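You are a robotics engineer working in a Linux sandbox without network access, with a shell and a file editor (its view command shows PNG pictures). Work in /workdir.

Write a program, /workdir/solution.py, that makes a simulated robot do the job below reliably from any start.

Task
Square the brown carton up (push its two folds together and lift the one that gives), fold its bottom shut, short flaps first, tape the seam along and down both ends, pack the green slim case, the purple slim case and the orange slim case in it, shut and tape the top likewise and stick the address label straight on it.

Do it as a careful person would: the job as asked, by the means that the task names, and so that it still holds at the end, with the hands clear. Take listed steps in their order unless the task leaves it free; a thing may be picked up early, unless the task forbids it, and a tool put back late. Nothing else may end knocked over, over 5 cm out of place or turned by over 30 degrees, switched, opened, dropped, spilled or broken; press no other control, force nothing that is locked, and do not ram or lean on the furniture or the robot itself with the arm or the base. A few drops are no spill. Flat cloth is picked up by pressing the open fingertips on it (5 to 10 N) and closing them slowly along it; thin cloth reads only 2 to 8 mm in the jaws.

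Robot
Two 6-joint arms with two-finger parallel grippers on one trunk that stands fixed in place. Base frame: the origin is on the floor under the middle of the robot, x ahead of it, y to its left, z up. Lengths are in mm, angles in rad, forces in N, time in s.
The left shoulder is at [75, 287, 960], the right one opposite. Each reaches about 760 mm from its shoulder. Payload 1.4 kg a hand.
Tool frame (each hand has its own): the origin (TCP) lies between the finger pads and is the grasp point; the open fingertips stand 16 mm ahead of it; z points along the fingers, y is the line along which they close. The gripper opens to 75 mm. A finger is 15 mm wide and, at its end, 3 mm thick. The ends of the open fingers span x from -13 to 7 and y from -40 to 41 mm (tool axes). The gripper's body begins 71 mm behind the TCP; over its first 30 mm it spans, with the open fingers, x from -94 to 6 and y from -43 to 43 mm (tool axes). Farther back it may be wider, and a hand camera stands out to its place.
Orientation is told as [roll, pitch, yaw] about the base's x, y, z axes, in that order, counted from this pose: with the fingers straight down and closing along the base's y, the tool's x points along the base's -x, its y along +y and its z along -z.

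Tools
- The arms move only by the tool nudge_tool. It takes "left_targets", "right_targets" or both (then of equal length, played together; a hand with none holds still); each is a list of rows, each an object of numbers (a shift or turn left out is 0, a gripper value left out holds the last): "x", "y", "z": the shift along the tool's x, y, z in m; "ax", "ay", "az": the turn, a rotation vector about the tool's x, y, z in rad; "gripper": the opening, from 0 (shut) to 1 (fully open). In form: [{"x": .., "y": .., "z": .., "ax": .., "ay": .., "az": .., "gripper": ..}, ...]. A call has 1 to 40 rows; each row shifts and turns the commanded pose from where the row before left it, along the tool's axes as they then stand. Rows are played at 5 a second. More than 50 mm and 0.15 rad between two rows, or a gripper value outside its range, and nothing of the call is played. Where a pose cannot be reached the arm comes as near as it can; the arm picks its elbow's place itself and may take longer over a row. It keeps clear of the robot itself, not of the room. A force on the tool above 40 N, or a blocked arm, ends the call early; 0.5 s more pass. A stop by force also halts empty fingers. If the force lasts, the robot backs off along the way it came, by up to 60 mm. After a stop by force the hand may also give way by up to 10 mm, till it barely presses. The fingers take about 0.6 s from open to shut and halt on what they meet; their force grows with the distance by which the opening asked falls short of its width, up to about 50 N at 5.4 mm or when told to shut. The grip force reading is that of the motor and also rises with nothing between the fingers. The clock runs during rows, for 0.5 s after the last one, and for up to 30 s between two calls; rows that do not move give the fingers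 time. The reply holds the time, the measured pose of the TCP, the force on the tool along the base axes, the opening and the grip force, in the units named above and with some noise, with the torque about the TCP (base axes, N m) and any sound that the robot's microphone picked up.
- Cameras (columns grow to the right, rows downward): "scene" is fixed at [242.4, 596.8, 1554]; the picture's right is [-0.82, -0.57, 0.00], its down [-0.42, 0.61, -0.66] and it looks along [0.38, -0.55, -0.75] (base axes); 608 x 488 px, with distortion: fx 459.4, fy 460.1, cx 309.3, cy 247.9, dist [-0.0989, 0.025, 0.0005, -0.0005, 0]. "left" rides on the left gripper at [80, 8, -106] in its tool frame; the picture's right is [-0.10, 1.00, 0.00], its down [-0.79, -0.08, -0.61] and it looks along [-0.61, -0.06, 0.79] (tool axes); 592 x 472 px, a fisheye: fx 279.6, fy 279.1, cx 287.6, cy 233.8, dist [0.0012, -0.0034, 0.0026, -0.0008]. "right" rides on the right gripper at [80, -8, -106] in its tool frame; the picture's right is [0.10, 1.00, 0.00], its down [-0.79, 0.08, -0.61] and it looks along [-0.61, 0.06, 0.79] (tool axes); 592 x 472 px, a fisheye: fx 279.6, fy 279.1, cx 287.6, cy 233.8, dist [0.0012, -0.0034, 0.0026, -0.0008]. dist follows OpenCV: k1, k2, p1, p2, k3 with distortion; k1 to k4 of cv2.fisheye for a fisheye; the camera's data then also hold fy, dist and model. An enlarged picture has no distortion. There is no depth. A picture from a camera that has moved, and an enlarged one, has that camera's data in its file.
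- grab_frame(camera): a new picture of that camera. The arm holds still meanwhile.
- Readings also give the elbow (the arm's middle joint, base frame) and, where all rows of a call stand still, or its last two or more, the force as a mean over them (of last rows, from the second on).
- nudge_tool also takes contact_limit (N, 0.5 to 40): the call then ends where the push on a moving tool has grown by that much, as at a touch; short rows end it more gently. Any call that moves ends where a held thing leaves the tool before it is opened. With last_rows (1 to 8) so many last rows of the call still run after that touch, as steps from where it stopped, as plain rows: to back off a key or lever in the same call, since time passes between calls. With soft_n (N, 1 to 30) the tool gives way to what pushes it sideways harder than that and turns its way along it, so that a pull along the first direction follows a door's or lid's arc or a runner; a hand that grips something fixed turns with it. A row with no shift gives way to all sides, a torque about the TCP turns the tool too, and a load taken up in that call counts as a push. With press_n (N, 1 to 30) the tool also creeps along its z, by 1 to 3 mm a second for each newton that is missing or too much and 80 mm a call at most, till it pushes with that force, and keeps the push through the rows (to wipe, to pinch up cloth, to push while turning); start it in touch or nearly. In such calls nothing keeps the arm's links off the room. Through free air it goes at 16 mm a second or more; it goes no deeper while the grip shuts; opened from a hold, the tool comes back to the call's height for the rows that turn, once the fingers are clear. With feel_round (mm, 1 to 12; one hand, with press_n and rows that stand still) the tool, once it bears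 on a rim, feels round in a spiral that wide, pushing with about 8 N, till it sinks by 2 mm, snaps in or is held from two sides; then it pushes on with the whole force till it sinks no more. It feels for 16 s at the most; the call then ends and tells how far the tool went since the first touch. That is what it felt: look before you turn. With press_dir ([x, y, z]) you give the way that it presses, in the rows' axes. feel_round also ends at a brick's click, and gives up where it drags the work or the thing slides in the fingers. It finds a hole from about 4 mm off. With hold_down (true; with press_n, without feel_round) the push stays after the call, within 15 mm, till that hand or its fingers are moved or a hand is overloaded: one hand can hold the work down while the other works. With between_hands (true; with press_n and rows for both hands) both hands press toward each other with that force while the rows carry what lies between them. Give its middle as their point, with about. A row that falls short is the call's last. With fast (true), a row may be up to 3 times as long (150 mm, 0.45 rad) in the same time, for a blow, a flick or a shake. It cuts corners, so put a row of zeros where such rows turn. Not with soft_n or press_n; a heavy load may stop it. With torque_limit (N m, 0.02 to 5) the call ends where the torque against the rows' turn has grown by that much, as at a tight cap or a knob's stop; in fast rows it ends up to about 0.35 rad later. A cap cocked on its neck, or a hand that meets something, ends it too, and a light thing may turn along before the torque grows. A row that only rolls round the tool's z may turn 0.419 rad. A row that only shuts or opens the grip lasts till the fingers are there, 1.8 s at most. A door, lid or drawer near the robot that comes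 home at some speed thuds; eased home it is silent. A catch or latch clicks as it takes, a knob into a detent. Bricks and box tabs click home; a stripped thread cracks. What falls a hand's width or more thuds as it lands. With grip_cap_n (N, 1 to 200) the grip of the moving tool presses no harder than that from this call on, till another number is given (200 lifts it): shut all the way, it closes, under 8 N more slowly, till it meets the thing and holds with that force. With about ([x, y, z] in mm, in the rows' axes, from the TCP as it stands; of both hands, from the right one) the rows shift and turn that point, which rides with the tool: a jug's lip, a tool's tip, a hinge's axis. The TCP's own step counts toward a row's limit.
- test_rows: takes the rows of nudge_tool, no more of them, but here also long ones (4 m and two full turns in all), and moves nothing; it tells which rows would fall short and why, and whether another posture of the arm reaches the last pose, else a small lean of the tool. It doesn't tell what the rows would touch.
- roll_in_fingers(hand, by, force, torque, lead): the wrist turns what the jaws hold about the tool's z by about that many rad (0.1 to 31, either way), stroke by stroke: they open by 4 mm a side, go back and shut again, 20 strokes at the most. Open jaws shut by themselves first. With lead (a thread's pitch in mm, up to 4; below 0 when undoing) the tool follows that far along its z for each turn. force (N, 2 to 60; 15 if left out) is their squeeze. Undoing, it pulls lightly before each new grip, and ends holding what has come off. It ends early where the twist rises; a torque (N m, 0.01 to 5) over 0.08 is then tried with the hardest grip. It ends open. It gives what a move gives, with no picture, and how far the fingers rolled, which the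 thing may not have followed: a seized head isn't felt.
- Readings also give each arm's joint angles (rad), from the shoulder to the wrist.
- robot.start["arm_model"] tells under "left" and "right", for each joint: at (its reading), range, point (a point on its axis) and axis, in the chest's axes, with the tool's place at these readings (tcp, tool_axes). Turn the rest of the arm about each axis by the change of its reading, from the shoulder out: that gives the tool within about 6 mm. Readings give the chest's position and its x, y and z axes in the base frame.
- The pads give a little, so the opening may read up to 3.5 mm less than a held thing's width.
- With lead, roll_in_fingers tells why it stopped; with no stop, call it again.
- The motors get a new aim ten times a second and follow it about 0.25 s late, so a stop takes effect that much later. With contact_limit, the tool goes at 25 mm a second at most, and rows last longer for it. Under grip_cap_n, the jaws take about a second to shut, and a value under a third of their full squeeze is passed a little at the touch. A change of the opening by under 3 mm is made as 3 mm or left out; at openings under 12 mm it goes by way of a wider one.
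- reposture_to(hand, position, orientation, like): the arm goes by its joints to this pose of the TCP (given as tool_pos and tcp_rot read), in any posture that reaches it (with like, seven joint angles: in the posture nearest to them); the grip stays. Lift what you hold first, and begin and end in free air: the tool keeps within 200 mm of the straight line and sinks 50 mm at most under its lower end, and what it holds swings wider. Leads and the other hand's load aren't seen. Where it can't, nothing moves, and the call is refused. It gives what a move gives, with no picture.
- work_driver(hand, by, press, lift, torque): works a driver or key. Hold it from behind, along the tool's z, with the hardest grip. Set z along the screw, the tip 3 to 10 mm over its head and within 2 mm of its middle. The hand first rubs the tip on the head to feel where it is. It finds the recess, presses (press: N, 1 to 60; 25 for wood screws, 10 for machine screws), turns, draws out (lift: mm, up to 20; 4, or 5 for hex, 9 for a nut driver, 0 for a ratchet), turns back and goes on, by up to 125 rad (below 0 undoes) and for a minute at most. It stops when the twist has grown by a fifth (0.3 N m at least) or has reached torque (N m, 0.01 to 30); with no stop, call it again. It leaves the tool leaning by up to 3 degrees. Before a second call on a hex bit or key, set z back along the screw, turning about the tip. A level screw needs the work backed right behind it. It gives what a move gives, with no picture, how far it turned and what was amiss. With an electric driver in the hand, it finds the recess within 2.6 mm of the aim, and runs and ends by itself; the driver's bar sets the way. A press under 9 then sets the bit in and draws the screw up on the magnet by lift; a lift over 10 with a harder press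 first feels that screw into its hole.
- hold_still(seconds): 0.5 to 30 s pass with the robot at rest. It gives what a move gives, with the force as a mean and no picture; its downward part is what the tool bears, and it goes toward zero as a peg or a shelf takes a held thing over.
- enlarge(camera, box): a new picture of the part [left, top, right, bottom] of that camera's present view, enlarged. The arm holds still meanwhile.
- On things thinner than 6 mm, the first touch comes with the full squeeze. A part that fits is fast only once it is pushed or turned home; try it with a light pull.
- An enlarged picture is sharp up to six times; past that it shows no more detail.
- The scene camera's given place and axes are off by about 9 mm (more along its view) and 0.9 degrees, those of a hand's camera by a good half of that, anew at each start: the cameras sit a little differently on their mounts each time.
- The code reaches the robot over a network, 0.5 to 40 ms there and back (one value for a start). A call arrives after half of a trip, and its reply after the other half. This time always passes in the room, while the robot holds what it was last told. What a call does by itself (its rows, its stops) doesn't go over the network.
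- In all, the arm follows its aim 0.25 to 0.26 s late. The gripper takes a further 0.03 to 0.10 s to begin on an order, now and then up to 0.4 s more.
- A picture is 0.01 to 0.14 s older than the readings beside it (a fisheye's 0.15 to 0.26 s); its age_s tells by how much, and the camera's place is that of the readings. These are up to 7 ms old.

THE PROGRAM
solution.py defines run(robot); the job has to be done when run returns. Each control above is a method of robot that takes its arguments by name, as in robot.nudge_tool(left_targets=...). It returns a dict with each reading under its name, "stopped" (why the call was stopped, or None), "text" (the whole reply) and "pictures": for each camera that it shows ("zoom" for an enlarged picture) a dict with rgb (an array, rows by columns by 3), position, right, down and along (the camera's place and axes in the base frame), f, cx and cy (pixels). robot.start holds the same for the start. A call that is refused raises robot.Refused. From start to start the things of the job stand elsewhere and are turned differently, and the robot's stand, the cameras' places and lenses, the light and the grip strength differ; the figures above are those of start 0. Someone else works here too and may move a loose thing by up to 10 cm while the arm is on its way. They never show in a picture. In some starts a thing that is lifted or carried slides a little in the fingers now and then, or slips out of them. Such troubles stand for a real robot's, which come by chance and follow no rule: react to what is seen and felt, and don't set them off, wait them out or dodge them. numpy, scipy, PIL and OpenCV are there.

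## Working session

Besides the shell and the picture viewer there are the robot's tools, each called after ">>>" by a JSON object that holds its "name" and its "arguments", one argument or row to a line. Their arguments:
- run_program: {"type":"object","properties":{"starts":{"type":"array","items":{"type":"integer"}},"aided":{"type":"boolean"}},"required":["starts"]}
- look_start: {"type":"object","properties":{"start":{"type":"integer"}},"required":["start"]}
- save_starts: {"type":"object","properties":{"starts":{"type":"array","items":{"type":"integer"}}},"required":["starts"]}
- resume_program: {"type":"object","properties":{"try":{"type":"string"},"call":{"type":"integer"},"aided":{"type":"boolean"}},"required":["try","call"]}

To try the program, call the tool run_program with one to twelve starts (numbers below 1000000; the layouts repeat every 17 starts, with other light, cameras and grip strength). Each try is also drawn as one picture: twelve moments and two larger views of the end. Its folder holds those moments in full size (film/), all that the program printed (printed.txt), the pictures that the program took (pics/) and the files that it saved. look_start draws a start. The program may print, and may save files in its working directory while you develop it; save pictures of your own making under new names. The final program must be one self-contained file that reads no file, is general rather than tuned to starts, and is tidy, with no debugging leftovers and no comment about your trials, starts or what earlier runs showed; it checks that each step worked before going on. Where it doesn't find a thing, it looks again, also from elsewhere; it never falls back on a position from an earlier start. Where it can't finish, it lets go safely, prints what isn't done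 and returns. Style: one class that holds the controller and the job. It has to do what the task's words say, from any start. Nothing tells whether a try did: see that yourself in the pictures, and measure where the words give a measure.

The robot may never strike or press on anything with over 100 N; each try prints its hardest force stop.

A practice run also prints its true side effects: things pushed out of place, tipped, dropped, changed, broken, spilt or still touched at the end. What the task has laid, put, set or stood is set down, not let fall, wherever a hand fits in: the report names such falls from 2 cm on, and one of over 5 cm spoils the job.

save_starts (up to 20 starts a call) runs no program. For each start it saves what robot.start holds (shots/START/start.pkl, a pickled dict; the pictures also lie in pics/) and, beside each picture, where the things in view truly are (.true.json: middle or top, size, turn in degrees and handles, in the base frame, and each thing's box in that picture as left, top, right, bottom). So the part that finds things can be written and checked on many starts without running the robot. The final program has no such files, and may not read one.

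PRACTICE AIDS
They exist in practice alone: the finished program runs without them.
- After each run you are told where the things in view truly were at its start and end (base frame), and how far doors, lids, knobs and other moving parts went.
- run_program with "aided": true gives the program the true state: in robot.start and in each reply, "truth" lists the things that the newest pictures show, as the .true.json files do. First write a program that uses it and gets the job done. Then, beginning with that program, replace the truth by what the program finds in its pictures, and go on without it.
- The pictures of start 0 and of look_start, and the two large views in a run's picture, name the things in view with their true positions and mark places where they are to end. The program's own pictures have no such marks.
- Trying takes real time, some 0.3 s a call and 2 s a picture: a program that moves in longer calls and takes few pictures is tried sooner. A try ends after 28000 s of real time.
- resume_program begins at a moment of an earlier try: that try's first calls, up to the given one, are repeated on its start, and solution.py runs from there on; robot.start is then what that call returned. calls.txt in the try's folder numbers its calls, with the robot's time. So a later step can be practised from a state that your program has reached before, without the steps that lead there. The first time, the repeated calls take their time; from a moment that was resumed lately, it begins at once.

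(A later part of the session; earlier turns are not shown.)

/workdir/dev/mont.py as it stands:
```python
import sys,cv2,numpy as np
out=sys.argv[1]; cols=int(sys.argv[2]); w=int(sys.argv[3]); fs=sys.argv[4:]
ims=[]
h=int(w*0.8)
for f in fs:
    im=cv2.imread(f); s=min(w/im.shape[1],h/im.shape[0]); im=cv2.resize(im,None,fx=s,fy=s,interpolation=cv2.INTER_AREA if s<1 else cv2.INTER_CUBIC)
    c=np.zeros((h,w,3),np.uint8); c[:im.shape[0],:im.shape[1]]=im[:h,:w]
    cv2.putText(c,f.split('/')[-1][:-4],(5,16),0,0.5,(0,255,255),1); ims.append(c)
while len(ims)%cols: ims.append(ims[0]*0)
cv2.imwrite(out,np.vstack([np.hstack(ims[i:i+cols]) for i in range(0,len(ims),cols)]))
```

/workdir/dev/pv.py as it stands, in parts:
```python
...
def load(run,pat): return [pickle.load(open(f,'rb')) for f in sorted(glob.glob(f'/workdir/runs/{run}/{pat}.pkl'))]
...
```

```bash
cd /workdir; cat src/90_pack.py src/91_label.py; cat dev/h.py
```

```text
    # ---- Turning the carton over and packing it ----

    def turn_over(self):
        """Pinches the long walls under the carton's centre of weight and lifts, so that it swings onto its bottom."""
        pinched = self.pinched
        first = self.come_to(lambda: self.find_carton(SHUT)[[0, 1, 3]], lambda found: pinched(found, -16, 200, 55))
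        last = self.packing
        self.together(pinched(first, -16, 102, 30), pinched(first, -16, 102, 10))
        self.settle(*HANDS, within=2.5)
        self.together(pinched(first, -16, 102, 0, 2), pinched(first, -16, 102, 0, 9), step=5)
        self.require(abs(length(self.point('left') - self.point('right')) - 180) < 12, 'the fingertips missed the walls')
        for height in (130, 160, 190):
            self.together(pinched(first, -16, height, 0, 9), step=8, rest=2)
            self.require(length(self.point('left') - self.point('right')) > 168, 'the fingertips slid off the walls')
        self.together(pinched((first + last) / 2, -22, 190, 0, 9), pinched(last, -30, 180, 0, 9), step=8, swing=3, rest=4)
        self.together(*(pinched(last, along, height, 0, 9) for along, height in ((-30, 135), (-8, 112), (16, 84))), step=6)
        self.together(pinched(last, 16, 86, 0, 1), pinched(last, 16, 95, 35), pinched(last, 0, 210, 60), step=15)
        self.park(*HANDS)
        self.places['carton'] = vec(*last[:2], self.table + 52.3, last[2], 90, 0, 0, 0, 0)

    def tape_is_up(self):
        middle, u, v = self.box()
        seam = tape_shown([self.look('scene')], np.r_[middle[:2], self.table + 189], u, v)[1]
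        return len(seam) > 3 and np.median(seam) > .4

    def set_upright(self):
        """Turns the carton onto its taped bottom, from whichever side it stands or lies on."""
        if not self.lies_open(90):
            self.places['carton'][[2, 4]] = self.table + 136.5, 0
            self.find_carton(SHUT)
            if self.tape_is_up():
                self.turn_over()
        if self.lies_open(90):
            self.stand_up()
        self.places['carton'][[2, 4]] = self.table + 52.3, 90
        self.find_carton(OPEN)
        self.require(not self.tape_is_up(), 'the carton did not turn over')

    def on_case(self, place, height=0., grip=None, along=22, least=0):
        """The right hand on a lying case, leaned toward its shoulder no more than it has to be."""
        middle, ahead, _ = axes_of(place)
        middle[2] = self.table + 16 + height
        back = unit((60 - middle[0], -300 - middle[1], 0))
        ahead *= np.sign(ahead @ (.6 * back - Y))
        return self.roomiest('right', [Aim(middle + along * ahead, leaned(ahead, lean * back), TIP, grip=grip)
                                       for lean in range(least, 46, 2)], .05)

    def is_at_hand(self, place):
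        """Whether the upright hand reaches a case here, clear of the carton and of the label's feeder."""
        aim = self.on_case(place, 0, 68)
        return aim.R[2, 2] < -cos(7) and self.clearance('right', aim, 'carton', 'address label') > 6

    def draw_case(self, name):
        """Draws a case toward the right shoulder by one fingertip."""

        def on_top(place, height=0.):
            return self.on_case(place, 22 + height, 0, 0, 16)

        place = self.come_to(lambda: self.find(name), lambda found: {'right': on_top(found, 90)})
        back = vec(60 - place[0], -300 - place[1], 0, 0)
        self.go('right', on_top(place, 12))
        self.settle('right', within=3)
        self.touch({'right': on_top(place, 2)}, -UP, 5)
        self.places[name] = place + unit(back) * np.clip(length(back) - 470, 45, 90)
        goal = on_top(self.places[name], self.point('right')[2] - self.table - 38)
        self.go('right', shifted(goal, force=2 * unit(back)[:3] - 5 * UP), step=8)
        self.lift_off('right', by=100 * UP)
        self.park('right')

    def in_carton(self, aside, height, grip=None):
        """The right hand's fingertips at this height over the table, its body clear of the carton's flaps."""
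        middle, u, v = self.box()
        pitch, ahead = (np.interp(height, (70, 120, 170, 220), column) for column in ((-2, 3, 13, 20), (-7, -2, 8, 8)))
        middle[2] = self.table + height
        lean = np.interp(aside, (-36, -10, 10, 38), (12, 0, 0, -7))
        return self.roomiest('right', [Aim(middle + ahead * u + aside * v, leaned(-u, lean * v - (pitch + more) * u), grip=grip)
                                       for more in range(0, 16, 2)], .03)

    def take_case(self, name):
        for _ in range(4):
            if self.is_at_hand(self.find(name)):
                break
            self.draw_case(name)
        place = self.come_to(lambda: self.find(name), lambda found: {'right': self.on_case(found, 110, 68)})
        self.require(self.is_at_hand(place), f'the {name} lies out of reach')
        self.go('right', self.on_case(place, 35, 68))
        self.settle('right', within=2)
        self.go('right', self.on_case(place, 0, 68), step=12)
        self.settle('right', within=2.5)
        self.require(self.has_arrived('right'), f'the hand did not get down round the {name}')
        self.grip(['right'], 0, 25)
        self.require(33 < self.opening('right') < 58, f'the hand missed the {name}')
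        self.held['right'] = name
        self.go('right', self.on_case(place, 30), self.on_case(place, 90), step=15)

    def put_case_back(self, name):
        place = self.places[name]
        self.go('right', self.on_case(place, 120), by_joints=True)
        self.go('right', self.on_case(place, 25), self.on_case(place, -2), step=10)
        self.grip(['right'], 68)
        self.go('right', self.on_case(place, 110))

    def put_case(self, name, aside):
        """Lowers the held case to the carton's floor, or else onto the cases that lie there, and lets it go."""
        _, u, v = self.box()
        self.go('right', shifted(self.in_carton(0, 255), -200 * v - 40 * u), by_joints=True)
        self.go('right', self.in_carton(0, 255))
        earlier = self.places['carton']
        if (abs(self.find_carton(cameras=('scene', 'left')) - earlier)[:4] < (8, 8, 1, 3)).all():
            self.places['carton'] = earlier
        for heights in (255, 220, 170), (120, 80):
            self.go('right', *(self.in_carton(aside, height) for height in heights), step=15)
            self.settle('right', within=3)
            self.require(self.has_arrived('right', 10), f'the {name} met the carton')
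        for nudge in (0, 5, -5, 10, -10, 0):
            self.go('right', self.in_carton(aside + nudge, 62), self.in_carton(aside + nudge, 40), step=6)
            if self.point('right')[2] < self.table + 51:
                self.go('right', self.in_carton(aside + nudge, 21), step=6)
            if self.point('right')[2] < self.table + 38:
                break
        self.require(self.point('right')[2] < self.table + 72, f'the {name} did not go into the carton')
        self.held['right'] = None
        self.aim_here('right')
        self.grip(['right'], self.opening('right') + (11 if len(self.packed) < 2 else 5))
        self.leave_carton()

    def leave_carton(self):
        """Takes the right hand up out of the carton, if it is in it."""
        along, aside, _ = self.on_carton('right')
        heights = [height for height in (62, 120, 170, 220) if self.table + height > self.point('right')[2]]
        if abs(along) < 100 and abs(aside) < 75 and heights:
            self.go('right', *(self.in_carton(aside, height, None if self.held['right'] or height < 100 else 0)
                               for height in heights), step=14)

    def look_inside(self):
        """Notes which cases lie on the carton's floor, and how far to the left of its middle."""
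        self.go('right', self.in_carton(0, 255, 0), by_joints=True)
        self.go('right', self.in_carton(0, 225), rest=2)
        shot, (middle, u, v) = self.look('right'), self.box()
        starts = [np.r_[(middle + 15 * u + aside * v)[:2], self.table + 7, self.places['carton'][3]] for aside in (-55, 0, 55)]
        for name in CASES:
            place, quality = max((fit([shot], THINGS[name][0], case_shape, start, (8, 8, 0, 4), 130) for start in starts),
                                 key=lambda found: found[1])
            if quality > .4 and (abs((place[:3] - middle) @ np.c_[u, v]) < (70, 85)).all():
                self.packed[name] = (place[:3] - middle) @ v
        return sorted(self.packed.values())

    def spread_cases(self, aside):
        """Goes down beside the packed cases and opens the fingers in the middle, which pushes the cases to the walls."""
        self.go('right', *(self.in_carton(aside, height, 0) for height in (170, 120, 55)))
        self.settle('right', within=2)
        self.go('right', self.in_carton(aside, 19), step=8)
        self.require(self.point('right')[2] < self.table + 34, 'the fingers found no gap between the cases')
        self.go('right', *(self.in_carton(0, 21, opening) for opening in (20, 35, 48, 56)), rest=4)
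        self.grip(['right'], 45)
        self.leave_carton()

    def pack(self):
        """Lays a case along each long wall and the third one between them."""
        self.bring(self.packing)
        self.find('address label')
        spreads = 0
        for _ in range(7):
            taken = self.look_inside()
            if len(taken) == 3:
                return self.park('right')
            if spreads < 2 and len(taken) == 2 and 62 < taken[1] - taken[0] < 111:
                self.spread_cases(np.mean(taken))
                spreads += 1
            elif spreads < 2 and len(taken) == 1 and abs(taken[0]) < 24:
                self.spread_cases(-36 if taken[0] > 0 else 38)
                spreads += 1
            else:
                name = next(name for name in CASES if name not in self.packed)
                self.park('right')
                self.bring(self.packing, 25)
                self.take_case(name)
                self.put_case(name, np.mean(taken) if len(taken) == 2 else -36 if taken and taken[0] > 0 else 38)
        raise RuntimeError('the cases did not all go in')

    # ---- Labelling ----

    @staticmethod
    def pinch(p, ahead, pitch, grip=None):
        """The right hand's fingertips at p, one above the other, pointing ahead and down by `pitch`."""
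        z, x = ahead * cos(pitch) - UP * sin(pitch), cross(ahead, UP)
        return Aim(p, np.column_stack([x, cross(z, x), z]), grip=grip)

    def at_feeder(self, back, up, pitch=20, grip=None):
        """The right hand at the end of the label that stands out from its feeder."""
        middle, ahead, _ = axes_of(self.places['address label'])
        middle[2] = self.table + 75 + up
        return self.pinch(middle - (42 + back) * ahead, ahead, pitch, grip)

    def on_label(self, along, aside, height):
        middle, u, v = self.box()
        return Aim(middle + along * u + (43 + aside) * v + (52.5 + height) * UP, leaned(v, 15 * v - 8 * u), grip=0)

    def take_label(self):
        """Pinches the label's free end and peels it off."""
        self.come_to(lambda: self.find('address label'), lambda _: {'right': self.at_feeder(40, 60, 45, 30)})
        self.go('right', self.at_feeder(35, 8, 25))
        self.settle('right', within=2)
        self.go('right', self.at_feeder(0, 0), step=10)
        self.settle('right', within=2)
        self.grip(['right'], 0)
        self.held['right'] = 'address label'
        self.go('right', *(self.at_feeder(*stage) for stage in ((0, 12), (5, 40, 25), (15, 80, 30), (25, 130, 30))), step=8)

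    def put_label_back(self):
        self.go('right', self.at_feeder(0, 130, 30), by_joints=True)
        self.go('right', self.at_feeder(0, 50, 25), self.at_feeder(0, 4), step=8)
        self.grip(['right'], 20)
        self.go('right', self.at_feeder(40, 4), self.at_feeder(40, 130, 45), step=10)

    def lay_label(self):
        """Sees how the label sits in the fingers, and lays it along the seam on the left flap, far end first."""
        aside = along = twist = 0.

        def over_place(back, height, grip=None):
            middle, u, v = self.box()
            aim = self.pinch(middle - (42 + back) * u + 43 * v + (52.5 + height) * UP, u, 30, grip)
            return aim._replace(R=aim.R @ turn(Y, -twist), at=TIP + (aside, 0, along))

        self.find_carton(SHUT, cameras=('scene', 'left'))
        self.go('right', shifted(over_place(0, 115), -130 * self.box()[2]), over_place(0, 95))
        self.find_carton(cameras=('scene', 'left'))
        p, R = forward('right', self.joints('right'))
        (aside, along, twist), quality = fit([self.look('scene')], 'white', lambda *sits: [held_label(*sits) @ R.T + p],
                                             ZERO, (4, 4, 3), 110)
        if quality < .5:
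            self.held['right'] = None
            raise RuntimeError('the label is not in the fingers')
        self.go('right', over_place(-12, 80))
        self.settle('right', within=1.5)
        self.go('right', over_place(-14, 58), over_place(-4, 35), over_place(0, 14), step=8)
        self.go('left', self.on_label(35, 30, 70), by_joints=True)
        self.touch({'left': self.on_label(35, 0, 10)}, -UP, 6)
        self.go('right', over_place(0, 19, 14), rest=4)
        self.held['right'], self.labelled = None, True
        self.go('right', over_place(15, 16), over_place(40, 16), step=6)
        self.go('right', over_place(50, 60), shifted(over_place(30, 120), -120 * self.box()[2]))
        self.lift_off('left')
        self.park('right')

    def press_label(self):
        """Presses the label down all over, from its middle line outward."""
        self.go('left', self.on_label(35, 0, 60), by_joints=True)
        self.touch({'left': self.on_label(35, 0, 10)}, -UP, 6)
        top = self.on_carton('left')[2]
        self.lift_off('left', by=15 * UP)
        for aside, way in (0, -1), (-26, 1), (26, -1):
            dabs = [self.on_label(way * along, aside, top) for along in (-45, -22, 0, 22, 45)]
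            self.go('left', *(shifted(dab, up * UP, force=-force * UP) for dab in dabs
                              for up, force in ((12, 0), (0, 0), (0, 7), (0, 7), (0, 0), (12, 0))), step=12)
        self.retreat('left')
        self.park('left')

    def label_is_on(self):
        """Looks whether the label lies on the carton's top, in line with its edges."""
        shots, carton, (middle, _, v) = self.looks(), self.places['carton'], self.box()
        place, quality = fit(shots, 'white', label_shape, np.r_[middle + 43 * v - 22.5 * UP, carton[3]], (10, 10, 0, 3), 130)
        carton = self.match(standing_shape, [carton], STANDING_STEPS, [dict(shot, screens=label_shape(*place)) for shot in shots])
        if quality < .6 or carton is None:
            return False
        middle, u, v = axes_of(carton)
        return abs(place[3] - carton[3]) < 8 and (abs((place[:3] - middle) @ np.c_[u, v]) < (56, 54)).all()

    def label(self):
        if not self.labelled:
            self.take_label()
            self.lay_label()
        self.press_label()
        self.require(self.label_is_on(), 'the label does not lie straight on the carton')
"""dev harness: logging, pictures, truth, checkpoints"""
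import sys,os,pickle,copy,inspect,time,traceback
sys.path[:0]=['/workdir','/workdir/dev']
_src=''.join(open(f).read() for f in sorted(__import__('glob').glob('/workdir/src/[0-9]*.py')))
open('core_used.py','w').write(_src); sys.path.insert(0,os.getcwd()); sys.dont_write_bytecode=True
from core_used import *
np.set_printoptions(precision=1,suppress=True,linewidth=200)
def I(v): return str(np.round(np.asarray(v,float)).astype(int).tolist()).replace(' ','')
SKIP=('robot','lf','tf')
class Dev(CartonJob):
    def __init__(s,robot,resume=None):
        s.n=0; s.lf=open('log.txt','w'); s.tf=open('trace.txt','w'); s.truth={}; s.fresh={}
        CartonJob.__init__(s,robot); s.note(robot.start)
        if resume:
            t,c=resume; d=pickle.load(open(f'/workdir/runs/{t}/ck{c}.pk','rb')); s.__dict__.update(d); s.reading.update({k:v for k,v in robot.start.items() if k!='pictures'})
            for f in d.get('extra',{}): pass
    def note(s,r):
        if r.get('truth') is not None:
            s.fresh={t['name']:t for t in r['truth']}; s.truth.update(s.fresh)
    def log(s,*a): print(*a,file=s.lf,flush=True); print('==',*a,file=s.tf,flush=True)
    def ck(s,tag=''):
        pickle.dump({k:v for k,v in s.__dict__.items() if k not in SKIP},open(f'ck{s.n}.pk','wb')); s.log('CK',s.n,tag,'t%.0f'%s.reading['clock'])
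    def call(s,control,**k):
        r=CartonJob.call(s,control,**k); s.n+=1; s.note(r)
        for l in r['text'].split('\n'):
            if not l.startswith(('clock','stops so','left_','right_','chest','left joints','right joints')) and l.strip() and control!='grab_frame': (s.log if not l.startswith('heard') else lambda *a:print(*a,file=s.tf))('  #%d>>'%s.n,l[:170])
        return r
    def where(s):
        return '<'.join(f'{f.function}:{f.lineno}' for f in inspect.stack(0)[2:6] if f.function not in('go','together','move','grip','run','<module>','look','where'))[:60]
    def move(s,left=None,right=None,**k):
        try: CartonJob.move(s,left,right,**k)
        finally:
            for h,w in zip(HANDS,(left,right)):
                if w:
                    a=s.aim[h]; R=forward(h,s.joints(h))[1]
                    print(f"#{s.n} t{s.reading['clock']:.0f} {s.where()} {h[0]} p{I(s.point(h))} e{I(s.point(h)-a.p)} r{I(np.degrees(rotvec(R@a.R.T)))} F{I(s.push(h))} g{s.opening(h):.0f} m{s.slack(h,a):.2f}",file=s.tf,flush=True)
    def look(s,camera,name=None):
        shot=CartonJob.look(s,camera); nm=f'p{s.n:03d}_{name or camera}'
        if not getattr(s,'nopics',0):
            cv2.imwrite(nm+'.png',shot['rgb'][:,:,::-1]); pickle.dump(dict(shot,truth=s.fresh,where=s.where()),open(nm+'.pkl','wb'))
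        return shot
    def T(s,name=''): return s.truth[('brown carton '+name).strip()]
    def flaps(s,end='bottom'): return ' '.join('%s%.0f'%(n[0],s.truth.get(f'brown carton {n} {end} flap',{'now':-99})['now']) for n in('left','right','front','back'))+' sq%.0f'%s.T('left wall')['now']
    def spot(s,name,shots,near=None):
        p=CartonJob.spot(s,name,shots,near); tn={'flat carton':'brown carton','tape gun':'red tape gun'}.get(name,name.replace(' case',' slim case')); t=s.truth.get(tn); o=''
        if t and p is not None:
            c=vec(*t['centre']); yaw=t['yaw']
            if name=='flat carton': c=c+turn(UP,yaw)@vec(85,0,0)
            if name=='tape gun': c=c+turn(UP,yaw)@vec(-91,-16,0)
            if name in('flat carton','address label'): yaw+=90
            o='d'+I([*(p[:2]-c[:2]),(p[3]-yaw+90)%180-90])
        print('spot',name,None if p is None else I(p),o,'q%.2f'%QL[-1],file=s.tf if p is not None else s.lf,flush=True); return p
    def match(s,shape,g,*a,**k):
        p=CartonJob.match(s,shape,g,*a,**k); print('follow#%d'%s.n,shape.__name__,None if p is None else I(p),'q',np.round(QL[-len(g):],2).tolist(),'l',np.round(LL[-len(g):],2).tolist(),s.tru(),file=s.tf if p is not None or 'lies_open' in s.where() else s.lf,flush=True); return p
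    def tru(s):
        try:
            f,k,l,r=(vec(*s.T(n)['centre']) for n in('','back wall','left wall','right wall')); c=(f+k+l+r)/4; v=f-k; v*=np.sign(v[1])
            return 'TRUE '+I([*c,heading(v)-90])+' B '+s.flaps()+' T '+s.flaps('top')[:-5]
        except KeyError: return 'TRUE ?'
import core_used as _C
QL=[0];LL=[0]; _fit,_lo=_C.fit,_C.leftover
def _f(*a,**k):
    r=_fit(*a,**k); QL.append(float(r[1])); return r
def _l(*a,**k):
    r=_lo(*a,**k); LL.append(float(r)); return r
_C.fit,_C.leftover=_f,_l
def steps(s,*names):
    for n in names:
        getattr(s,n)(); s.ck(n+' '+s.tru())
def go(robot,fn,resume=None,cls=Dev):
    s=cls(robot,resume)
    try: fn(s)
    except Exception as e: s.log('EXC',repr(e),[f'{f.name}:{f.lineno}' for f in traceback.extract_tb(e.__traceback__)[1:]]); print('EXC',repr(e)[:150])
def auto(robot,plan,redo=0,cls=Dev):
    """plan: list of step names or callables; a resumed run goes on after the step of its checkpoint"""
    import glob
    res=None
    if robot.start['clock']>1:
        c=[]
        for f in sorted(glob.glob('/workdir/runs/*/ck*.pk'))[::-1][:400]:
            try: d=pickle.load(open(f,'rb')); r=d['reading']
            except Exception: continue
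            c.append((abs(r['clock']-robot.start['clock'])/10+sum(length(vec(*r[h+'_tool_pos'])-robot.start[h+'_tool_pos']) for h in HANDS),len(c),f,d['n']))
        e,_,f,n=min(c); res=f.split('/')[-2],n
    def main(s):
        if res: s.log('resumed',res,'%.2f'%e)
        k=plan.count(0)
        for i,st in list(enumerate(plan))[k:]:
            s.nopics=st=='calibrate'
            if isinstance(st,str): n,*a=st.split(':'); getattr(s,n)(*a)
            else: st(s)
            s.stage=i+1; s.ck((st if isinstance(st,str) else st.__name__)+' '+s.tru())
    go(robot,main,res,cls)
def _fo(s,hand,flap,a,b,_f=CartonJob.fold_on):
    try: _f(s,hand,flap,a,b)
    finally:
        if s.truth: s.note(s.call('grab_frame',camera='scene')); print('   ',flap,b,'tw',s.twists[flap],s.tru(),file=s.tf)
Dev.fold_on=_fo
def _ro(s,aim,n,f,_f=CartonJob.roll):
    k=len(s.sounds); r=_f(s,aim,n,f); c,u,v=s.box(); B=np.c_[u,v,UP]
    snd=[x[7:] for x in s.sounds[k:]]
    print('    roll',I((s.point('left')-c-52.5*UP)@B),I(s.push('left')@B),I((s.point('right')-c-52.5*UP)@B),snd,troller(s) if s.truth and DEEP[0] and (n[2]<.5 or s.on_carton('left')[0]>80) else '',file=s.tf); return r
DEEP=[0]
def troller(s):
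    s.note(s.call('grab_frame',camera='scene')); t=s.fresh.get('red tape gun')
    if not t or 'centre' not in t: return '?'
    try:
        z=forward('left',s.joints('left'))[1][:,2]; a=unit(vec(*t['centre'])-t['handles'][0]); b=unit(cross(z,a)); x=a*cos(9.7)+b*sin(9.7); y=cross(z,x); p=vec(*t['centre'])+141.5*x+50.5*y
        f,k,l,r=(vec(*s.T(n)['centre']) for n in('','back wall','left wall','right wall')); c=(f+k+l+r)/4; v=unit(f-k); v*=np.sign(v[1]); u=unit(l-r); u*=np.sign(u[0]); w=cross(u,v)
        return 'T'+I((p-c-52.5*w)@np.c_[u,v,w])+' tilt%.0f'%np.degrees(u[2])
    except Exception as e: return repr(e)
Dev.roll=_ro
def inhand(s):
    if not s.truth: return
    s.looks(('scene','left')); t=s.fresh.get('red tape gun')
    if t:
        p,R=forward('left',s.joints('left')); s.log('gun centre',I((vec(*t['centre'])-p)@R),'(45,-16,0) handle',[I((vec(*h)-p)@R) for h in t.get('handles',[])],'(-46,0,0) w',s.opening('left'))
def unfold(s,shot,name):
    m,u,v=s.box(); top=m+52.5*UP; o=[]
    for c,a,hl in((top-113.5*u-50*UP,UP,50),(top,u,114),(top+113.5*u-50*UP,-UP,50)):
        g=plane(c,a,v,hl,88,1); o.append(np.dstack([sample(shot,shot['rgb'][:,:,k].astype(np.float32),g) for k in(2,1,0)]))
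    cv2.imwrite(name+'.png',np.hstack(o).astype(np.uint8))
def chk(s):
    s.find_carton((90,90,90,90)); m,u,v=s.box(); top=m+52.5*UP
    unfold(s,s.look('scene'),'u0')
    a=Aim(top+135*u+100*v+20*UP,leaned(u+.5*v,10*v)); s.go('left',shifted(a,60*UP),by_joints=True); s.go('left',a,rest=2); unfold(s,s.look('left'),'u1'); s.retreat('left'); s.park('left')
    a=Aim(top-125*u-100*v+20*UP,leaned(-u-.5*v,-10*v)); s.go('right',shifted(a,60*UP),by_joints=True); s.go('right',a,rest=2); unfold(s,s.look('right'),'u2'); s.retreat('right'); s.park('right')

def _cg(s,_f=CartonJob.check_gun):
    try: _f(s)
    finally: print('    gun',np.round(s.roller_at-ROLLER,1),'q%.2f'%QL[-1],file=s.tf)
Dev.check_gun=_cg

def _w(name,ck=True):
    f=getattr(Dev,name)
    def g(s,*a,**k):
        s.nopics=name=='calibrate'
        try: r=f(s,*a,**k)
        except RuntimeError as e:
            if not getattr(e,'seen',0): e.seen=1; s.log('ERR #%d'%s.n,e,[f'{x.name}:{x.lineno}' for x in traceback.extract_tb(e.__traceback__)[1:] if x.name not in('g','require')],s.tru())
            raise
        if ck: s.ck(name+('' if r is None else '='+str(r))+' '+s.tru())
        else: print('--',name,r,file=s.tf)
        return r
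    setattr(Dev,name,g)
for _n in 'calibrate set_up seal set_upright pack label let_go'.split(): _w(_n)
for _n in 'take_stock drag_flat square stand_up carry shove draw_case slide_gun fold_short_flaps hold_seam tape_near_end tape_seam tape_far_end lay_gun_down check_tape turn_over look_inside take_case put_case take_label lay_label label_is_on tape_is_up'.split(): _w(_n,False)
def full(robot,first=0,pre=None,last=99):
    """the whole job, or from step `first` of a resumed run"""
    def job(s):
        if pre: pre(s)
        st=s.steps(); s.steps=lambda:dict(list(st.items())[first:last]); 
        try: s.run()
        finally: del s.steps
    auto(robot,[job] if not first else [0,job])
SKIP=SKIP+('steps',)
```

```bash
cd /workdir; dev/S 103 | cut -c1-220 | head -90
```

```text
--- 103_start11
ERR #134 the flat carton could not be slid into place [drag_flat:952] TRUE [454,176,747,5]
201:set_up 
ERR #366 the tape gun slipped in the fingers [tape_near_end:1354, check_gun:1301] TRUE [396,71,876,25]
ERR #470 the tape did not take [tape_seam:1371, lay:1340] TRUE [396,58,876,24]
 #478>> stopped in row 10 (left hand): the arm was blocked (hand on something outside)
ERR #478 the arms were stopped: stopped in row 10 (left hand): the arm was blocked (hand on something outside) [lay_gun_down:1291] TRUE [630,157,876,-12]
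683:seal 716:set_upright 
 #814>> the right forearm leant on something, up to 5 N
 #815>> the right forearm leant on something, up to 5 N
 #823>> the right forearm leant on something, up to 6 N
886:pack 
ERR #932 the far flap did not fold [fold_short_flaps:1193, fold:1175, fold_on:1188] TRUE [366,60,792,25]
ERR #986 the far flap did not fold [fold_short_flaps:1193, fold:1175, fold_on:1188] TRUE [364,58,792,26]
ERR #1042 the far flap did not fold [fold_short_flaps:1193, fold:1175, fold_on:1188] TRUE [362,56,792,25]
--- 103_start12
155:set_up 
 #337>> stopped in row 10 (left hand): the arm was blocked
ERR #337 the arms were stopped: stopped in row 10 (left hand): the arm was blocked [tape_near_end:1355] TRUE [404,50,876,20]
 #339>> stopped in row 5 (left hand): the arm was blocked
ERR #339 the arms were stopped: stopped in row 5 (left hand): the arm was blocked [let_go:1731] TRUE [399,50,876,20]
 #341>> stopped in row 5 (left hand): the arm was blocked
ERR #341 the arms were stopped: stopped in row 5 (left hand): the arm was blocked [let_go:1731] TRUE [396,49,876,19]
 #343>> stopped in row 5 (left hand): the arm was blocked
ERR #343 the arms were stopped: stopped in row 5 (left hand): the arm was blocked [let_go:1731] TRUE [393,48,876,19]
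spot tape gun None q0.00
spot tape gun None q-1.00
spot tape gun None q-0.00
spot tape gun None q-1.00
ERR #361 the tape gun was not found [slide_gun:1256, find:860] TRUE [476,91,876,2]
--- 103_start14
spot orange case None q0.48
spot orange case None q0.40
148:set_up 418:seal 452:set_upright 
 #547>> the right forearm leant on something, up to 5 N
 #548>> the right forearm leant on something, up to 5 N
 #557>> the right forearm leant on something, up to 6 N
spot orange case None q0.60
spot orange case None q0.99
spot orange case None q0.99
spot orange case None q-0.00
spot orange case None q0.00
spot orange case None q-0.00
spot orange case None q0.00
ERR #678 the orange case was not found [take_case:1531, come_to:877, find:860] TRUE [392,28,792,-3]
--- 103_start17
 #147>> right hand out of reach: row 1 (row 1: the arm cant take that pose from this posture; short by 0.0 mm and 0.07 rad)
157:set_up 431:seal 467:set_upright 617:pack 
ERR #864 the tape has a gap [seal:1446] TRUE [441,60,792,27]
ERR #1042 the tape has a gap [seal:1446] TRUE [438,57,792,28]
ERR #1216 the tape has a gap [seal:1446] TRUE [432,53,792,27]
ERR #1408 the tape has a gap [seal:1446] TRUE [435,63,792,29]
1441:job 
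--- 103_start18
134:set_up 
 #305>> stopped in row 3 (left hand): the arm was blocked
ERR #305 the arms were stopped: stopped in row 3 (left hand): the arm was blocked [tape_near_end:1358, lay:1331, roll:1321] TRUE [398,56,876,21]
 #313>> stopped in row 6 (left hand): the force on the tool passed its limit at 48 N (the readings are from after the stop)
ERR #313 the arms were stopped: stopped in row 6 (left hand): the force on the tool passed its limit at 48 N (the readings are from after the stop) [lay_gun_down:1291] TR
 #321>> stopped in row 5 (left hand): the force on the tool passed its limit at 46 N (the readings are from after the stop)
ERR #321 the arms were stopped: stopped in row 5 (left hand): the force on the tool passed its limit at 46 N (the readings are from after the stop) [lay_gun_down:1291] TR
 #329>> stopped in row 5 (left hand): the force on the tool passed its limit at 46 N (the readings are from after the stop)
ERR #329 the arms were stopped: stopped in row 5 (left hand): the force on the tool passed its limit at 46 N (the readings are from after the stop) [lay_gun_down:1291] TR
spot tape gun None q-0.00
spot tape gun None q-1.00
spot tape gun None q-0.00
spot tape gun None q-1.00
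ERR #347 the tape gun was not found [slide_gun:1256, find:860] TRUE [348,444,876,67]
--- 103_start19
137:set_up 405:seal 419:set_upright 
ERR #431 a hand missed its flap [carry:1111, grip_flaps:1086] TRUE [377,60,876,26]
ERR #451 a hand missed its flap [carry:1111, grip_flaps:1086] TRUE [398,58,876,29]
ERR #471 a hand missed its flap [carry:1111, grip_flaps:1086] TRUE [423,53,876,31]
ERR #491 a hand missed its flap [carry:1111, grip_flaps:1086] TRUE [442,49,876,33]
528:job 
--- 103_start6
136:set_up 426:seal 460:set_upright 
 #529>> the right forearm leant on something, up to 5 N
 #530>> the right forearm leant on something, up to 5 N
599:pack 845:seal 899:label 922:job 
--- 103_start9
135:set_up 
ERR #439 the tape has a gap [seal:1446] TRUE [398,64,876,25]
ERR #612 the tape has a gap [seal:1446] TRUE [388,52,876,22]
ERR #807 the tape has a gap [seal:1446] TRUE [387,60,876,23]
837:seal 871:set_upright 
 #941>> the right forearm leant on something, up to 4 N
 #942>> the right forearm leant on something, up to 5 N
 #994>> the right forearm leant on something, up to 5 N
1000:pack 1243:seal 1297:label 1321:job 
```

```bash
cd /workdir; grep -n "tape_near_end\|fetch_gun\|   gun\|roll \|let_go" runs/103_start12/trace.txt | head -40 | cut -c1-200; echo; grep -n "tape_near_end\|fetch_gun\|   gun\|roll \|let_go" runs/103_start18/trace.txt | head -30 | cut -c1-200
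```

```text
281:#326 t491 come_to:876<take_gun:1243<fetch_gun:1284<seal:1440 l p[392,376,874] e[1,0,-1] r[0,0,0] F[0,0,1] g60 m0.50
283:#330 t493 take_gun:1244<fetch_gun:1284<seal:1440 l p[390,380,799] e[-1,0,-1] r[0,0,0] F[0,0,1] g60 m0.45
284:#331 t495 take_gun:1246<fetch_gun:1284<seal:1440 l p[392,380,767] e[1,1,2] r[0,0,0] F[0,0,-1] g60 m0.45
285:#332 t496 settle:729<take_gun:1247<fetch_gun:1284<seal:1440 l p[391,381,765] e[0,1,0] r[0,0,0] F[0,0,0] g60 m0.45
286:#333 t498 take_gun:1249<fetch_gun:1284<seal:1440 l p[389,380,765] e[-2,0,0] r[0,0,0] F[0,0,0] g22 m0.45
287:#334 t500 fetch_gun:1286<seal:1440<g:138 l p[389,379,891] e[-2,-1,-4] r[0,1,0] F[-1,0,2] g22 m0.45
288:#335 t505 tape_near_end:1353<g:138<seal:1441 l p[242,118,1002] e[-1,0,3] r[0,-2,-1] F[1,-2,-1] g22 m0.35
289:    gun [-7.1  0.   2.8] q0.98
291:#337 t508 tape_near_end:1355<g:138<seal:1441 l p[220,-25,1038] e[0,0,0] r[0,0,0] F[0,0,-4] g22 m0.28
292:== ERR #337 the arms were stopped: stopped in row 10 (left hand): the arm was blocked; the commanded pose is now the measured one ['tape_near_end:1355', 'go:707', 'move:31', 'move:689'] TRUE [404,
294:#339 t512 let_go:1731<g:138<attempt:1761 l p[222,-24,1026] e[0,0,0] r[0,0,0] F[0,0,-4] g22 m0.26
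295:#339 t512 let_go:1731<g:138<attempt:1761 r p[380,95,944] e[0,0,0] r[0,0,0] F[0,0,0] g12 m0.36
296:== ERR #339 the arms were stopped: stopped in row 5 (left hand): the arm was blocked; the commanded pose is now the measured one ['let_go:1731', 'move:31', 'move:689'] TRUE [399,50,876,20] B l89 r
298:#341 t515 let_go:1731<g:138<attempt:1761 l p[222,-23,1022] e[0,0,0] r[0,0,0] F[0,0,-4] g22 m0.24
299:#341 t515 let_go:1731<g:138<attempt:1761 r p[376,102,951] e[0,0,0] r[0,0,0] F[0,0,0] g24 m0.35
300:== ERR #341 the arms were stopped: stopped in row 5 (left hand): the arm was blocked; the commanded pose is now the measured one ['let_go:1731', 'move:31', 'move:689'] TRUE [396,49,876,19] B l89 r
302:#343 t519 let_go:1731<g:138<attempt:1761 l p[221,-22,1007] e[0,0,0] r[0,0,0] F[0,0,-3] g22 m0.21
303:#343 t519 let_go:1731<g:138<attempt:1761 r p[377,103,953] e[0,0,0] r[0,0,0] F[0,0,0] g36 m0.35
304:== ERR #343 the arms were stopped: stopped in row 5 (left hand): the arm was blocked; the commanded pose is now the measured one ['let_go:1731', 'move:31', 'move:689'] TRUE [393,48,876,19] B l89 r
318:#363 t545 let_go:1731<g:138<attempt:1761 l p[313,142,1039] e[-2,2,9] r[-2,-1,0] F[1,-1,-5] g22 m0.35
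319:#363 t545 let_go:1731<g:138<attempt:1761 r p[313,-141,1023] e[0,0,2] r[0,0,0] F[0,0,-1] g48 m0.28
320:#364 t546 let_go:1737<g:138<attempt:1761 l p[312,142,1072] e[-3,2,9] r[-2,-2,0] F[1,-1,-5] g22 m0.21
321:#365 t547 retreat:870<let_go:1738<g:138<attempt:1761 r p[320,-142,1039] e[0,0,-1] r[0,0,0] F[0,0,0] g48 m0.15
322:#366 t550 park:759<let_go:1740<g:138<attempt:1761 r p[265,-257,1024] e[-1,0,3] r[0,-1,-1] F[1,0,-2] g0 m0.35
323:#368 t555 lay_gun_down:1290<g:138<let_go:1741 l p[394,372,918] e[7,-8,3] r[-3,-2,1] F[-1,2,-2] g22 m0.51
324:#369 t558 lay_gun_down:1291<g:138<let_go:1741 l p[397,370,793] e[10,-10,3] r[-3,-2,0] F[-1,2,-2] g22 m0.51
325:#370 t560 lay_gun_down:1293<g:138<let_go:1741 l p[400,369,771] e[13,-12,6] r[-3,-2,0] F[0,3,-4] g22 m0.51
330:#375 t568 retreat:870<let_go:1742<g:138<attempt:1761 l p[244,359,1039] e[1,0,-1] r[0,0,0] F[-1,0,1] g0 m0.36
331:#376 t570 park:759<let_go:1743<g:138<attempt:1761 l p[230,365,1000] e[0,0,2] r[0,-1,0] F[1,0,-2] g0 m0.17
332:#378 t572 park:759<let_go:1749<g:138<attempt:1761 r p[266,-257,1020] e[1,0,-2] r[0,1,0] F[-1,0,2] g0 m0.35
333:== CK 379 let_go TRUE [476,91,876,2] B l88 r87 f53 b49 sq90 T l0 r1 f2 b1 t572
389:#452 t662 come_to:876<take_gun:1243<fetch_gun:1284<seal:1440 l p[391,381,874] e[0,1,-1] r[0,0,0] F[0,0,1] g60 m0.48
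391:#456 t665 take_gun:1244<fetch_gun:1284<seal:1440 l p[389,383,800] e[-2,2,0] r[0,0,0] F[0,0,0] g60 m0.48
392:#457 t666 settle:729<take_gun:1245<fetch_gun:1284<seal:1440 l p[386,382,798] e[-4,1,-2] r[0,1,0] F[0,0,1] g60 m0.48
393:#458 t667 settle:729<take_gun:1245<fetch_gun:1284<seal:1440 l p[390,381,800] e[0,0,0] r[0,0,0] F[0,0,0] g60 m0.48
394:#459 t668 take_gun:1246<fetch_gun:1284<seal:1440 l p[390,381,763] e[-1,0,-2] r[0,0,0] F[0,0,1] g60 m0.48
395:#460 t669 settle:729<take_gun:1247<fetch_gun:1284<seal:1440 l p[387,380,763] e[-3,-1,-2] r[0,0,0] F[0,0,1] g60 m0.48
396:#461 t670 settle:729<take_gun:1247<fetch_gun:1284<seal:1440 l p[390,380,764] e[-1,0,-1] r[0,0,0] F[0,0,1] g60 m0.48
397:#462 t672 take_gun:1249<fetch_gun:1284<seal:1440 l p[390,381,765] e[0,0,0] r[0,0,0] F[0,0,0] g22 m0.48
398:#463 t675 fetch_gun:1286<seal:1440<g:138 l p[388,379,892] e[-2,-2,-3] r[0,1,0] F[-1,0,1] g22 m0.48

247:#288 t450 come_to:876<take_gun:1243<fetch_gun:1284<seal:1440 l p[392,383,874] e[1,0,0] r[0,0,0] F[0,0,0] g60 m0.54
249:#292 t452 take_gun:1244<fetch_gun:1284<seal:1440 l p[389,384,799] e[-2,1,0] r[0,0,0] F[0,0,0] g60 m0.52
250:#293 t453 settle:729<take_gun:1245<fetch_gun:1284<seal:1440 l p[392,384,800] e[1,1,1] r[0,0,0] F[0,0,0] g60 m0.52
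251:#294 t455 take_gun:1246<fetch_gun:1284<seal:1440 l p[390,382,763] e[-1,-1,-1] r[0,0,0] F[0,0,0] g60 m0.52
252:#295 t457 take_gun:1249<fetch_gun:1284<seal:1440 l p[390,382,763] e[-1,-1,-1] r[0,0,0] F[0,0,1] g22 m0.52
253:#296 t459 fetch_gun:1286<seal:1440<g:138 l p[390,382,892] e[-1,-2,-2] r[-1,1,0] F[0,0,1] g22 m0.52
254:#297 t464 tape_near_end:1353<g:138<seal:1441 l p[242,121,1002] e[-4,1,4] r[0,-1,0] F[2,-4,-3] g22 m0.35
255:    gun [-0.6  0.   3.8] q0.99
256:#299 t467 tape_near_end:1355<g:138<seal:1441 l p[247,6,867] e[-6,3,-8] r[1,1,0] F[-1,2,2] g22 m0.30
257:#300 t468 settle:729<tape_near_end:1356<g:138<seal:1441 l p[254,3,876] e[1,0,1] r[0,0,0] F[0,-1,-1] g22 m0.30
258:#301 t469 touch:747<tape_near_end:1357<g:138<seal:1441 l p[273,12,870] e[0,0,-5] r[0,0,0] F[-3,5,4] g22 m0.31
259:#302 t470 touch:747<tape_near_end:1357<g:138<seal:1441 l p[276,15,870] e[-1,1,-5] r[0,0,0] F[-2,3,3] g22 m0.32
260:#303 t471 touch:747<tape_near_end:1357<g:138<seal:1441 l p[277,15,868] e[-5,0,-7] r[0,1,-1] F[-2,4,3] g22 m0.32
261:#304 t472 touch:752<tape_near_end:1357<g:138<seal:1441 l p[272,16,872] e[-5,2,-3] r[0,1,-1] F[4,-1,-2] g22 m0.32
264:#305 t474 roll:1321<_ro:100<lay:1331<tape_near_end:1358 l p[247,-9,1046] e[0,0,0] r[0,0,0] F[0,0,-3] g22 m0.31
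265:#305 t474 roll:1321<_ro:100<lay:1331<tape_near_end:1358 r p[383,95,928] e[0,0,0] r[0,0,0] F[0,0,0] g0 m0.32
266:== ERR #305 the arms were stopped: stopped in row 3 (left hand): the arm was blocked; the commanded pose is now the measured one ['tape_near_end:1358', 'lay:1331', '_ro:100', 'roll:1321', 'move:31
267:#307 t477 let_go:1731<g:138<attempt:1761 l p[245,-10,1046] e[-1,-2,6] r[-1,0,0] F[0,1,-1] g22 m0.28
268:#307 t477 let_go:1731<g:138<attempt:1761 r p[387,97,936] e[3,2,5] r[1,0,0] F[0,0,-1] g12 m0.32
270:#308 t479 let_go:1737<g:138<attempt:1761 l p[245,-5,1189] e[0,4,10] r[-2,-2,1] F[2,-4,-1] g22 m0.56
271:#309 t481 retreat:870<let_go:1738<g:138<attempt:1761 r p[385,99,1040] e[-2,2,1] r[-1,0,0] F[0,0,0] g12 m0.00
272:#310 t485 park:759<let_go:1740<g:138<attempt:1761 r p[264,-258,1031] e[-2,-1,9] r[-2,-1,0] F[2,2,-7] g0 m0.33
273:#312 t491 lay_gun_down:1290<g:138<let_go:1741 l p[417,371,957] e[30,-10,43] r[-1,-11,0] F[1,6,-18] g22 m0.44
275:#313 t492 lay_gun_down:1291<g:138<let_go:1741 l p[420,372,940] e[0,0,0] r[0,0,0] F[0,-1,-4] g23 m0.54
277:#315 t495 let_go:1731<g:138<attempt:1761 l p[424,369,943] e[4,-1,4] r[0,-1,0] F[0,0,-1] g22 m0.54
278:#315 t495 let_go:1731<g:138<attempt:1761 r p[273,-254,1017] e[0,0,0] r[0,0,0] F[0,0,0] g12 m0.31
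279:#316 t497 let_go:1737<g:138<attempt:1761 l p[424,369,974] e[4,-1,-4] r[0,0,0] F[-1,0,2] g22 m0.39
280:#317 t498 retreat:870<let_go:1738<g:138<attempt:1761 r p[274,-255,1036] e[1,-1,-3] r[0,1,0] F[-1,0,2] g12 m0.23
281:#318 t499 park:759<let_go:1740<g:138<attempt:1761 r p[266,-257,1024] e[0,0,2] r[0,-1,0] F[1,1,-2] g0 m0.33
282:#320 t501 lay_gun_down:1290<g:138<let_go:1741 l p[398,384,950] e[11,4,36] r[4,-5,-1] F[2,3,-16] g22 m0.44
```

```bash
cd /workdir; ls runs/103_start12 | head -30; ls runs/103_start12/film; sed -n '335,345p' runs/103_start12/calls.txt | cut -c1-300; ls runs/103_start12/*.png | sed -n '40,70p'
```

```text
calls.txt
ck155.pk
ck379.pk
ck508.pk
ck531.pk
ck59.pk
core_used.py
film
film.png
log.txt
p060_left.pkl
p060_left.png
p061_right.pkl
p061_right.png
p062_scene.pkl
p062_scene.png
p063_left.pkl
p063_left.png
p064_right.pkl
p064_right.png
p065_scene.pkl
p065_scene.png
p066_left.pkl
p066_left.png
p067_right.pkl
p067_right.png
p068_scene.pkl
p068_scene.png
p070_left.pkl
p070_left.png
00_0s.png
01_108s.png
02_274s.png
03_357s.png
04_423s.png
05_491s.png
06_573s.png
07_599s.png
08_633s.png
09_662s.png
10_747s.png
11_773s.png
335 505.1 s nudge_tool
336 505.1 s grab_frame
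337 508.2 s nudge_tool
338 509.8 s hold_still
339 511.8 s nudge_tool
340 513.3 s hold_still
341 515.3 s nudge_tool
342 516.9 s hold_still
343 518.9 s nudge_tool
344 518.9 s grab_frame
345 518.9 s grab_frame
runs/103_start12/p134_scene.png
runs/103_start12/p153_left.png
runs/103_start12/p154_right.png
runs/103_start12/p155_scene.png
runs/103_start12/p156_left.png
runs/103_start12/p157_right.png
runs/103_start12/p158_scene.png
runs/103_start12/p159_left.png
runs/103_start12/p160_right.png
runs/103_start12/p161_scene.png
runs/103_start12/p163_left.png
runs/103_start12/p164_right.png
runs/103_start12/p165_scene.png
runs/103_start12/p178_left.png
runs/103_start12/p179_right.png
runs/103_start12/p180_scene.png
runs/103_start12/p181_left.png
runs/103_start12/p182_right.png
runs/103_start12/p183_scene.png
runs/103_start12/p184_left.png
runs/103_start12/p185_right.png
runs/103_start12/p186_scene.png
runs/103_start12/p187_left.png
runs/103_start12/p188_right.png
runs/103_start12/p189_scene.png
runs/103_start12/p191_left.png
runs/103_start12/p192_right.png
runs/103_start12/p193_scene.png
runs/103_start12/p207_left.png
runs/103_start12/p208_right.png
runs/103_start12/p209_scene.png
```

```bash
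cd /workdir; cat start0/pics/000_scene.json | head -c 600; echo; python3 - <<'E'
import pickle,sys,numpy as np
sys.path.insert(0,'/workdir')
np.set_printoptions(precision=3,suppress=True,linewidth=200)
for f in ['runs/103_start12/p336_left.pkl','runs/103_start12/p344_left.pkl','runs/103_start18/p298_left.pkl']:
    d=pickle.load(open(f,'rb')); print(f,d['arms'])
E
python3 dev/mont.py dev/a.png 2 760 runs/103_start12/p346_scene.png runs/103_start12/p345_right.png runs/103_start12/p344_left.png runs/103_start12/p336_left.png
```

```text
{"position": [242.4, 596.8, 1554.0], "right": [-0.8232, -0.5678, 0.0], "down": [-0.4242, 0.6149, -0.6648], "along": [0.3775, -0.5472, -0.747], "f": 459.4, "cx": 309.3, "cy": 247.9, "fy": 460.1, "dist": [-0.0989, 0.025, 0.0005, -0.0005, 0], "model": "radial", "age_s": 0.026}
runs/103_start12/p336_left.pkl {'left': (array([ 0.468, -0.997,  2.287,  0.266,  0.855, -0.015]), 21.8), 'right': (array([0.616, 0.69 , 1.247, 0.998, 0.989, 1.714]), 0.0)}
runs/103_start12/p344_left.pkl {'left': (array([ 1.036, -0.547,  2.803, -0.581,  1.431,  0.004]), 21.8), 'right': (array([0.624, 0.683, 1.223, 0.985, 0.939, 1.731]), 35.9)}
runs/103_start18/p298_left.pkl {'left': (array([ 0.426, -0.994,  2.284,  0.27 ,  0.823, -0.002]), 22.0), 'right': (array([0.609, 0.722, 1.217, 1.   , 0.986, 1.707]), 0.0)}
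```

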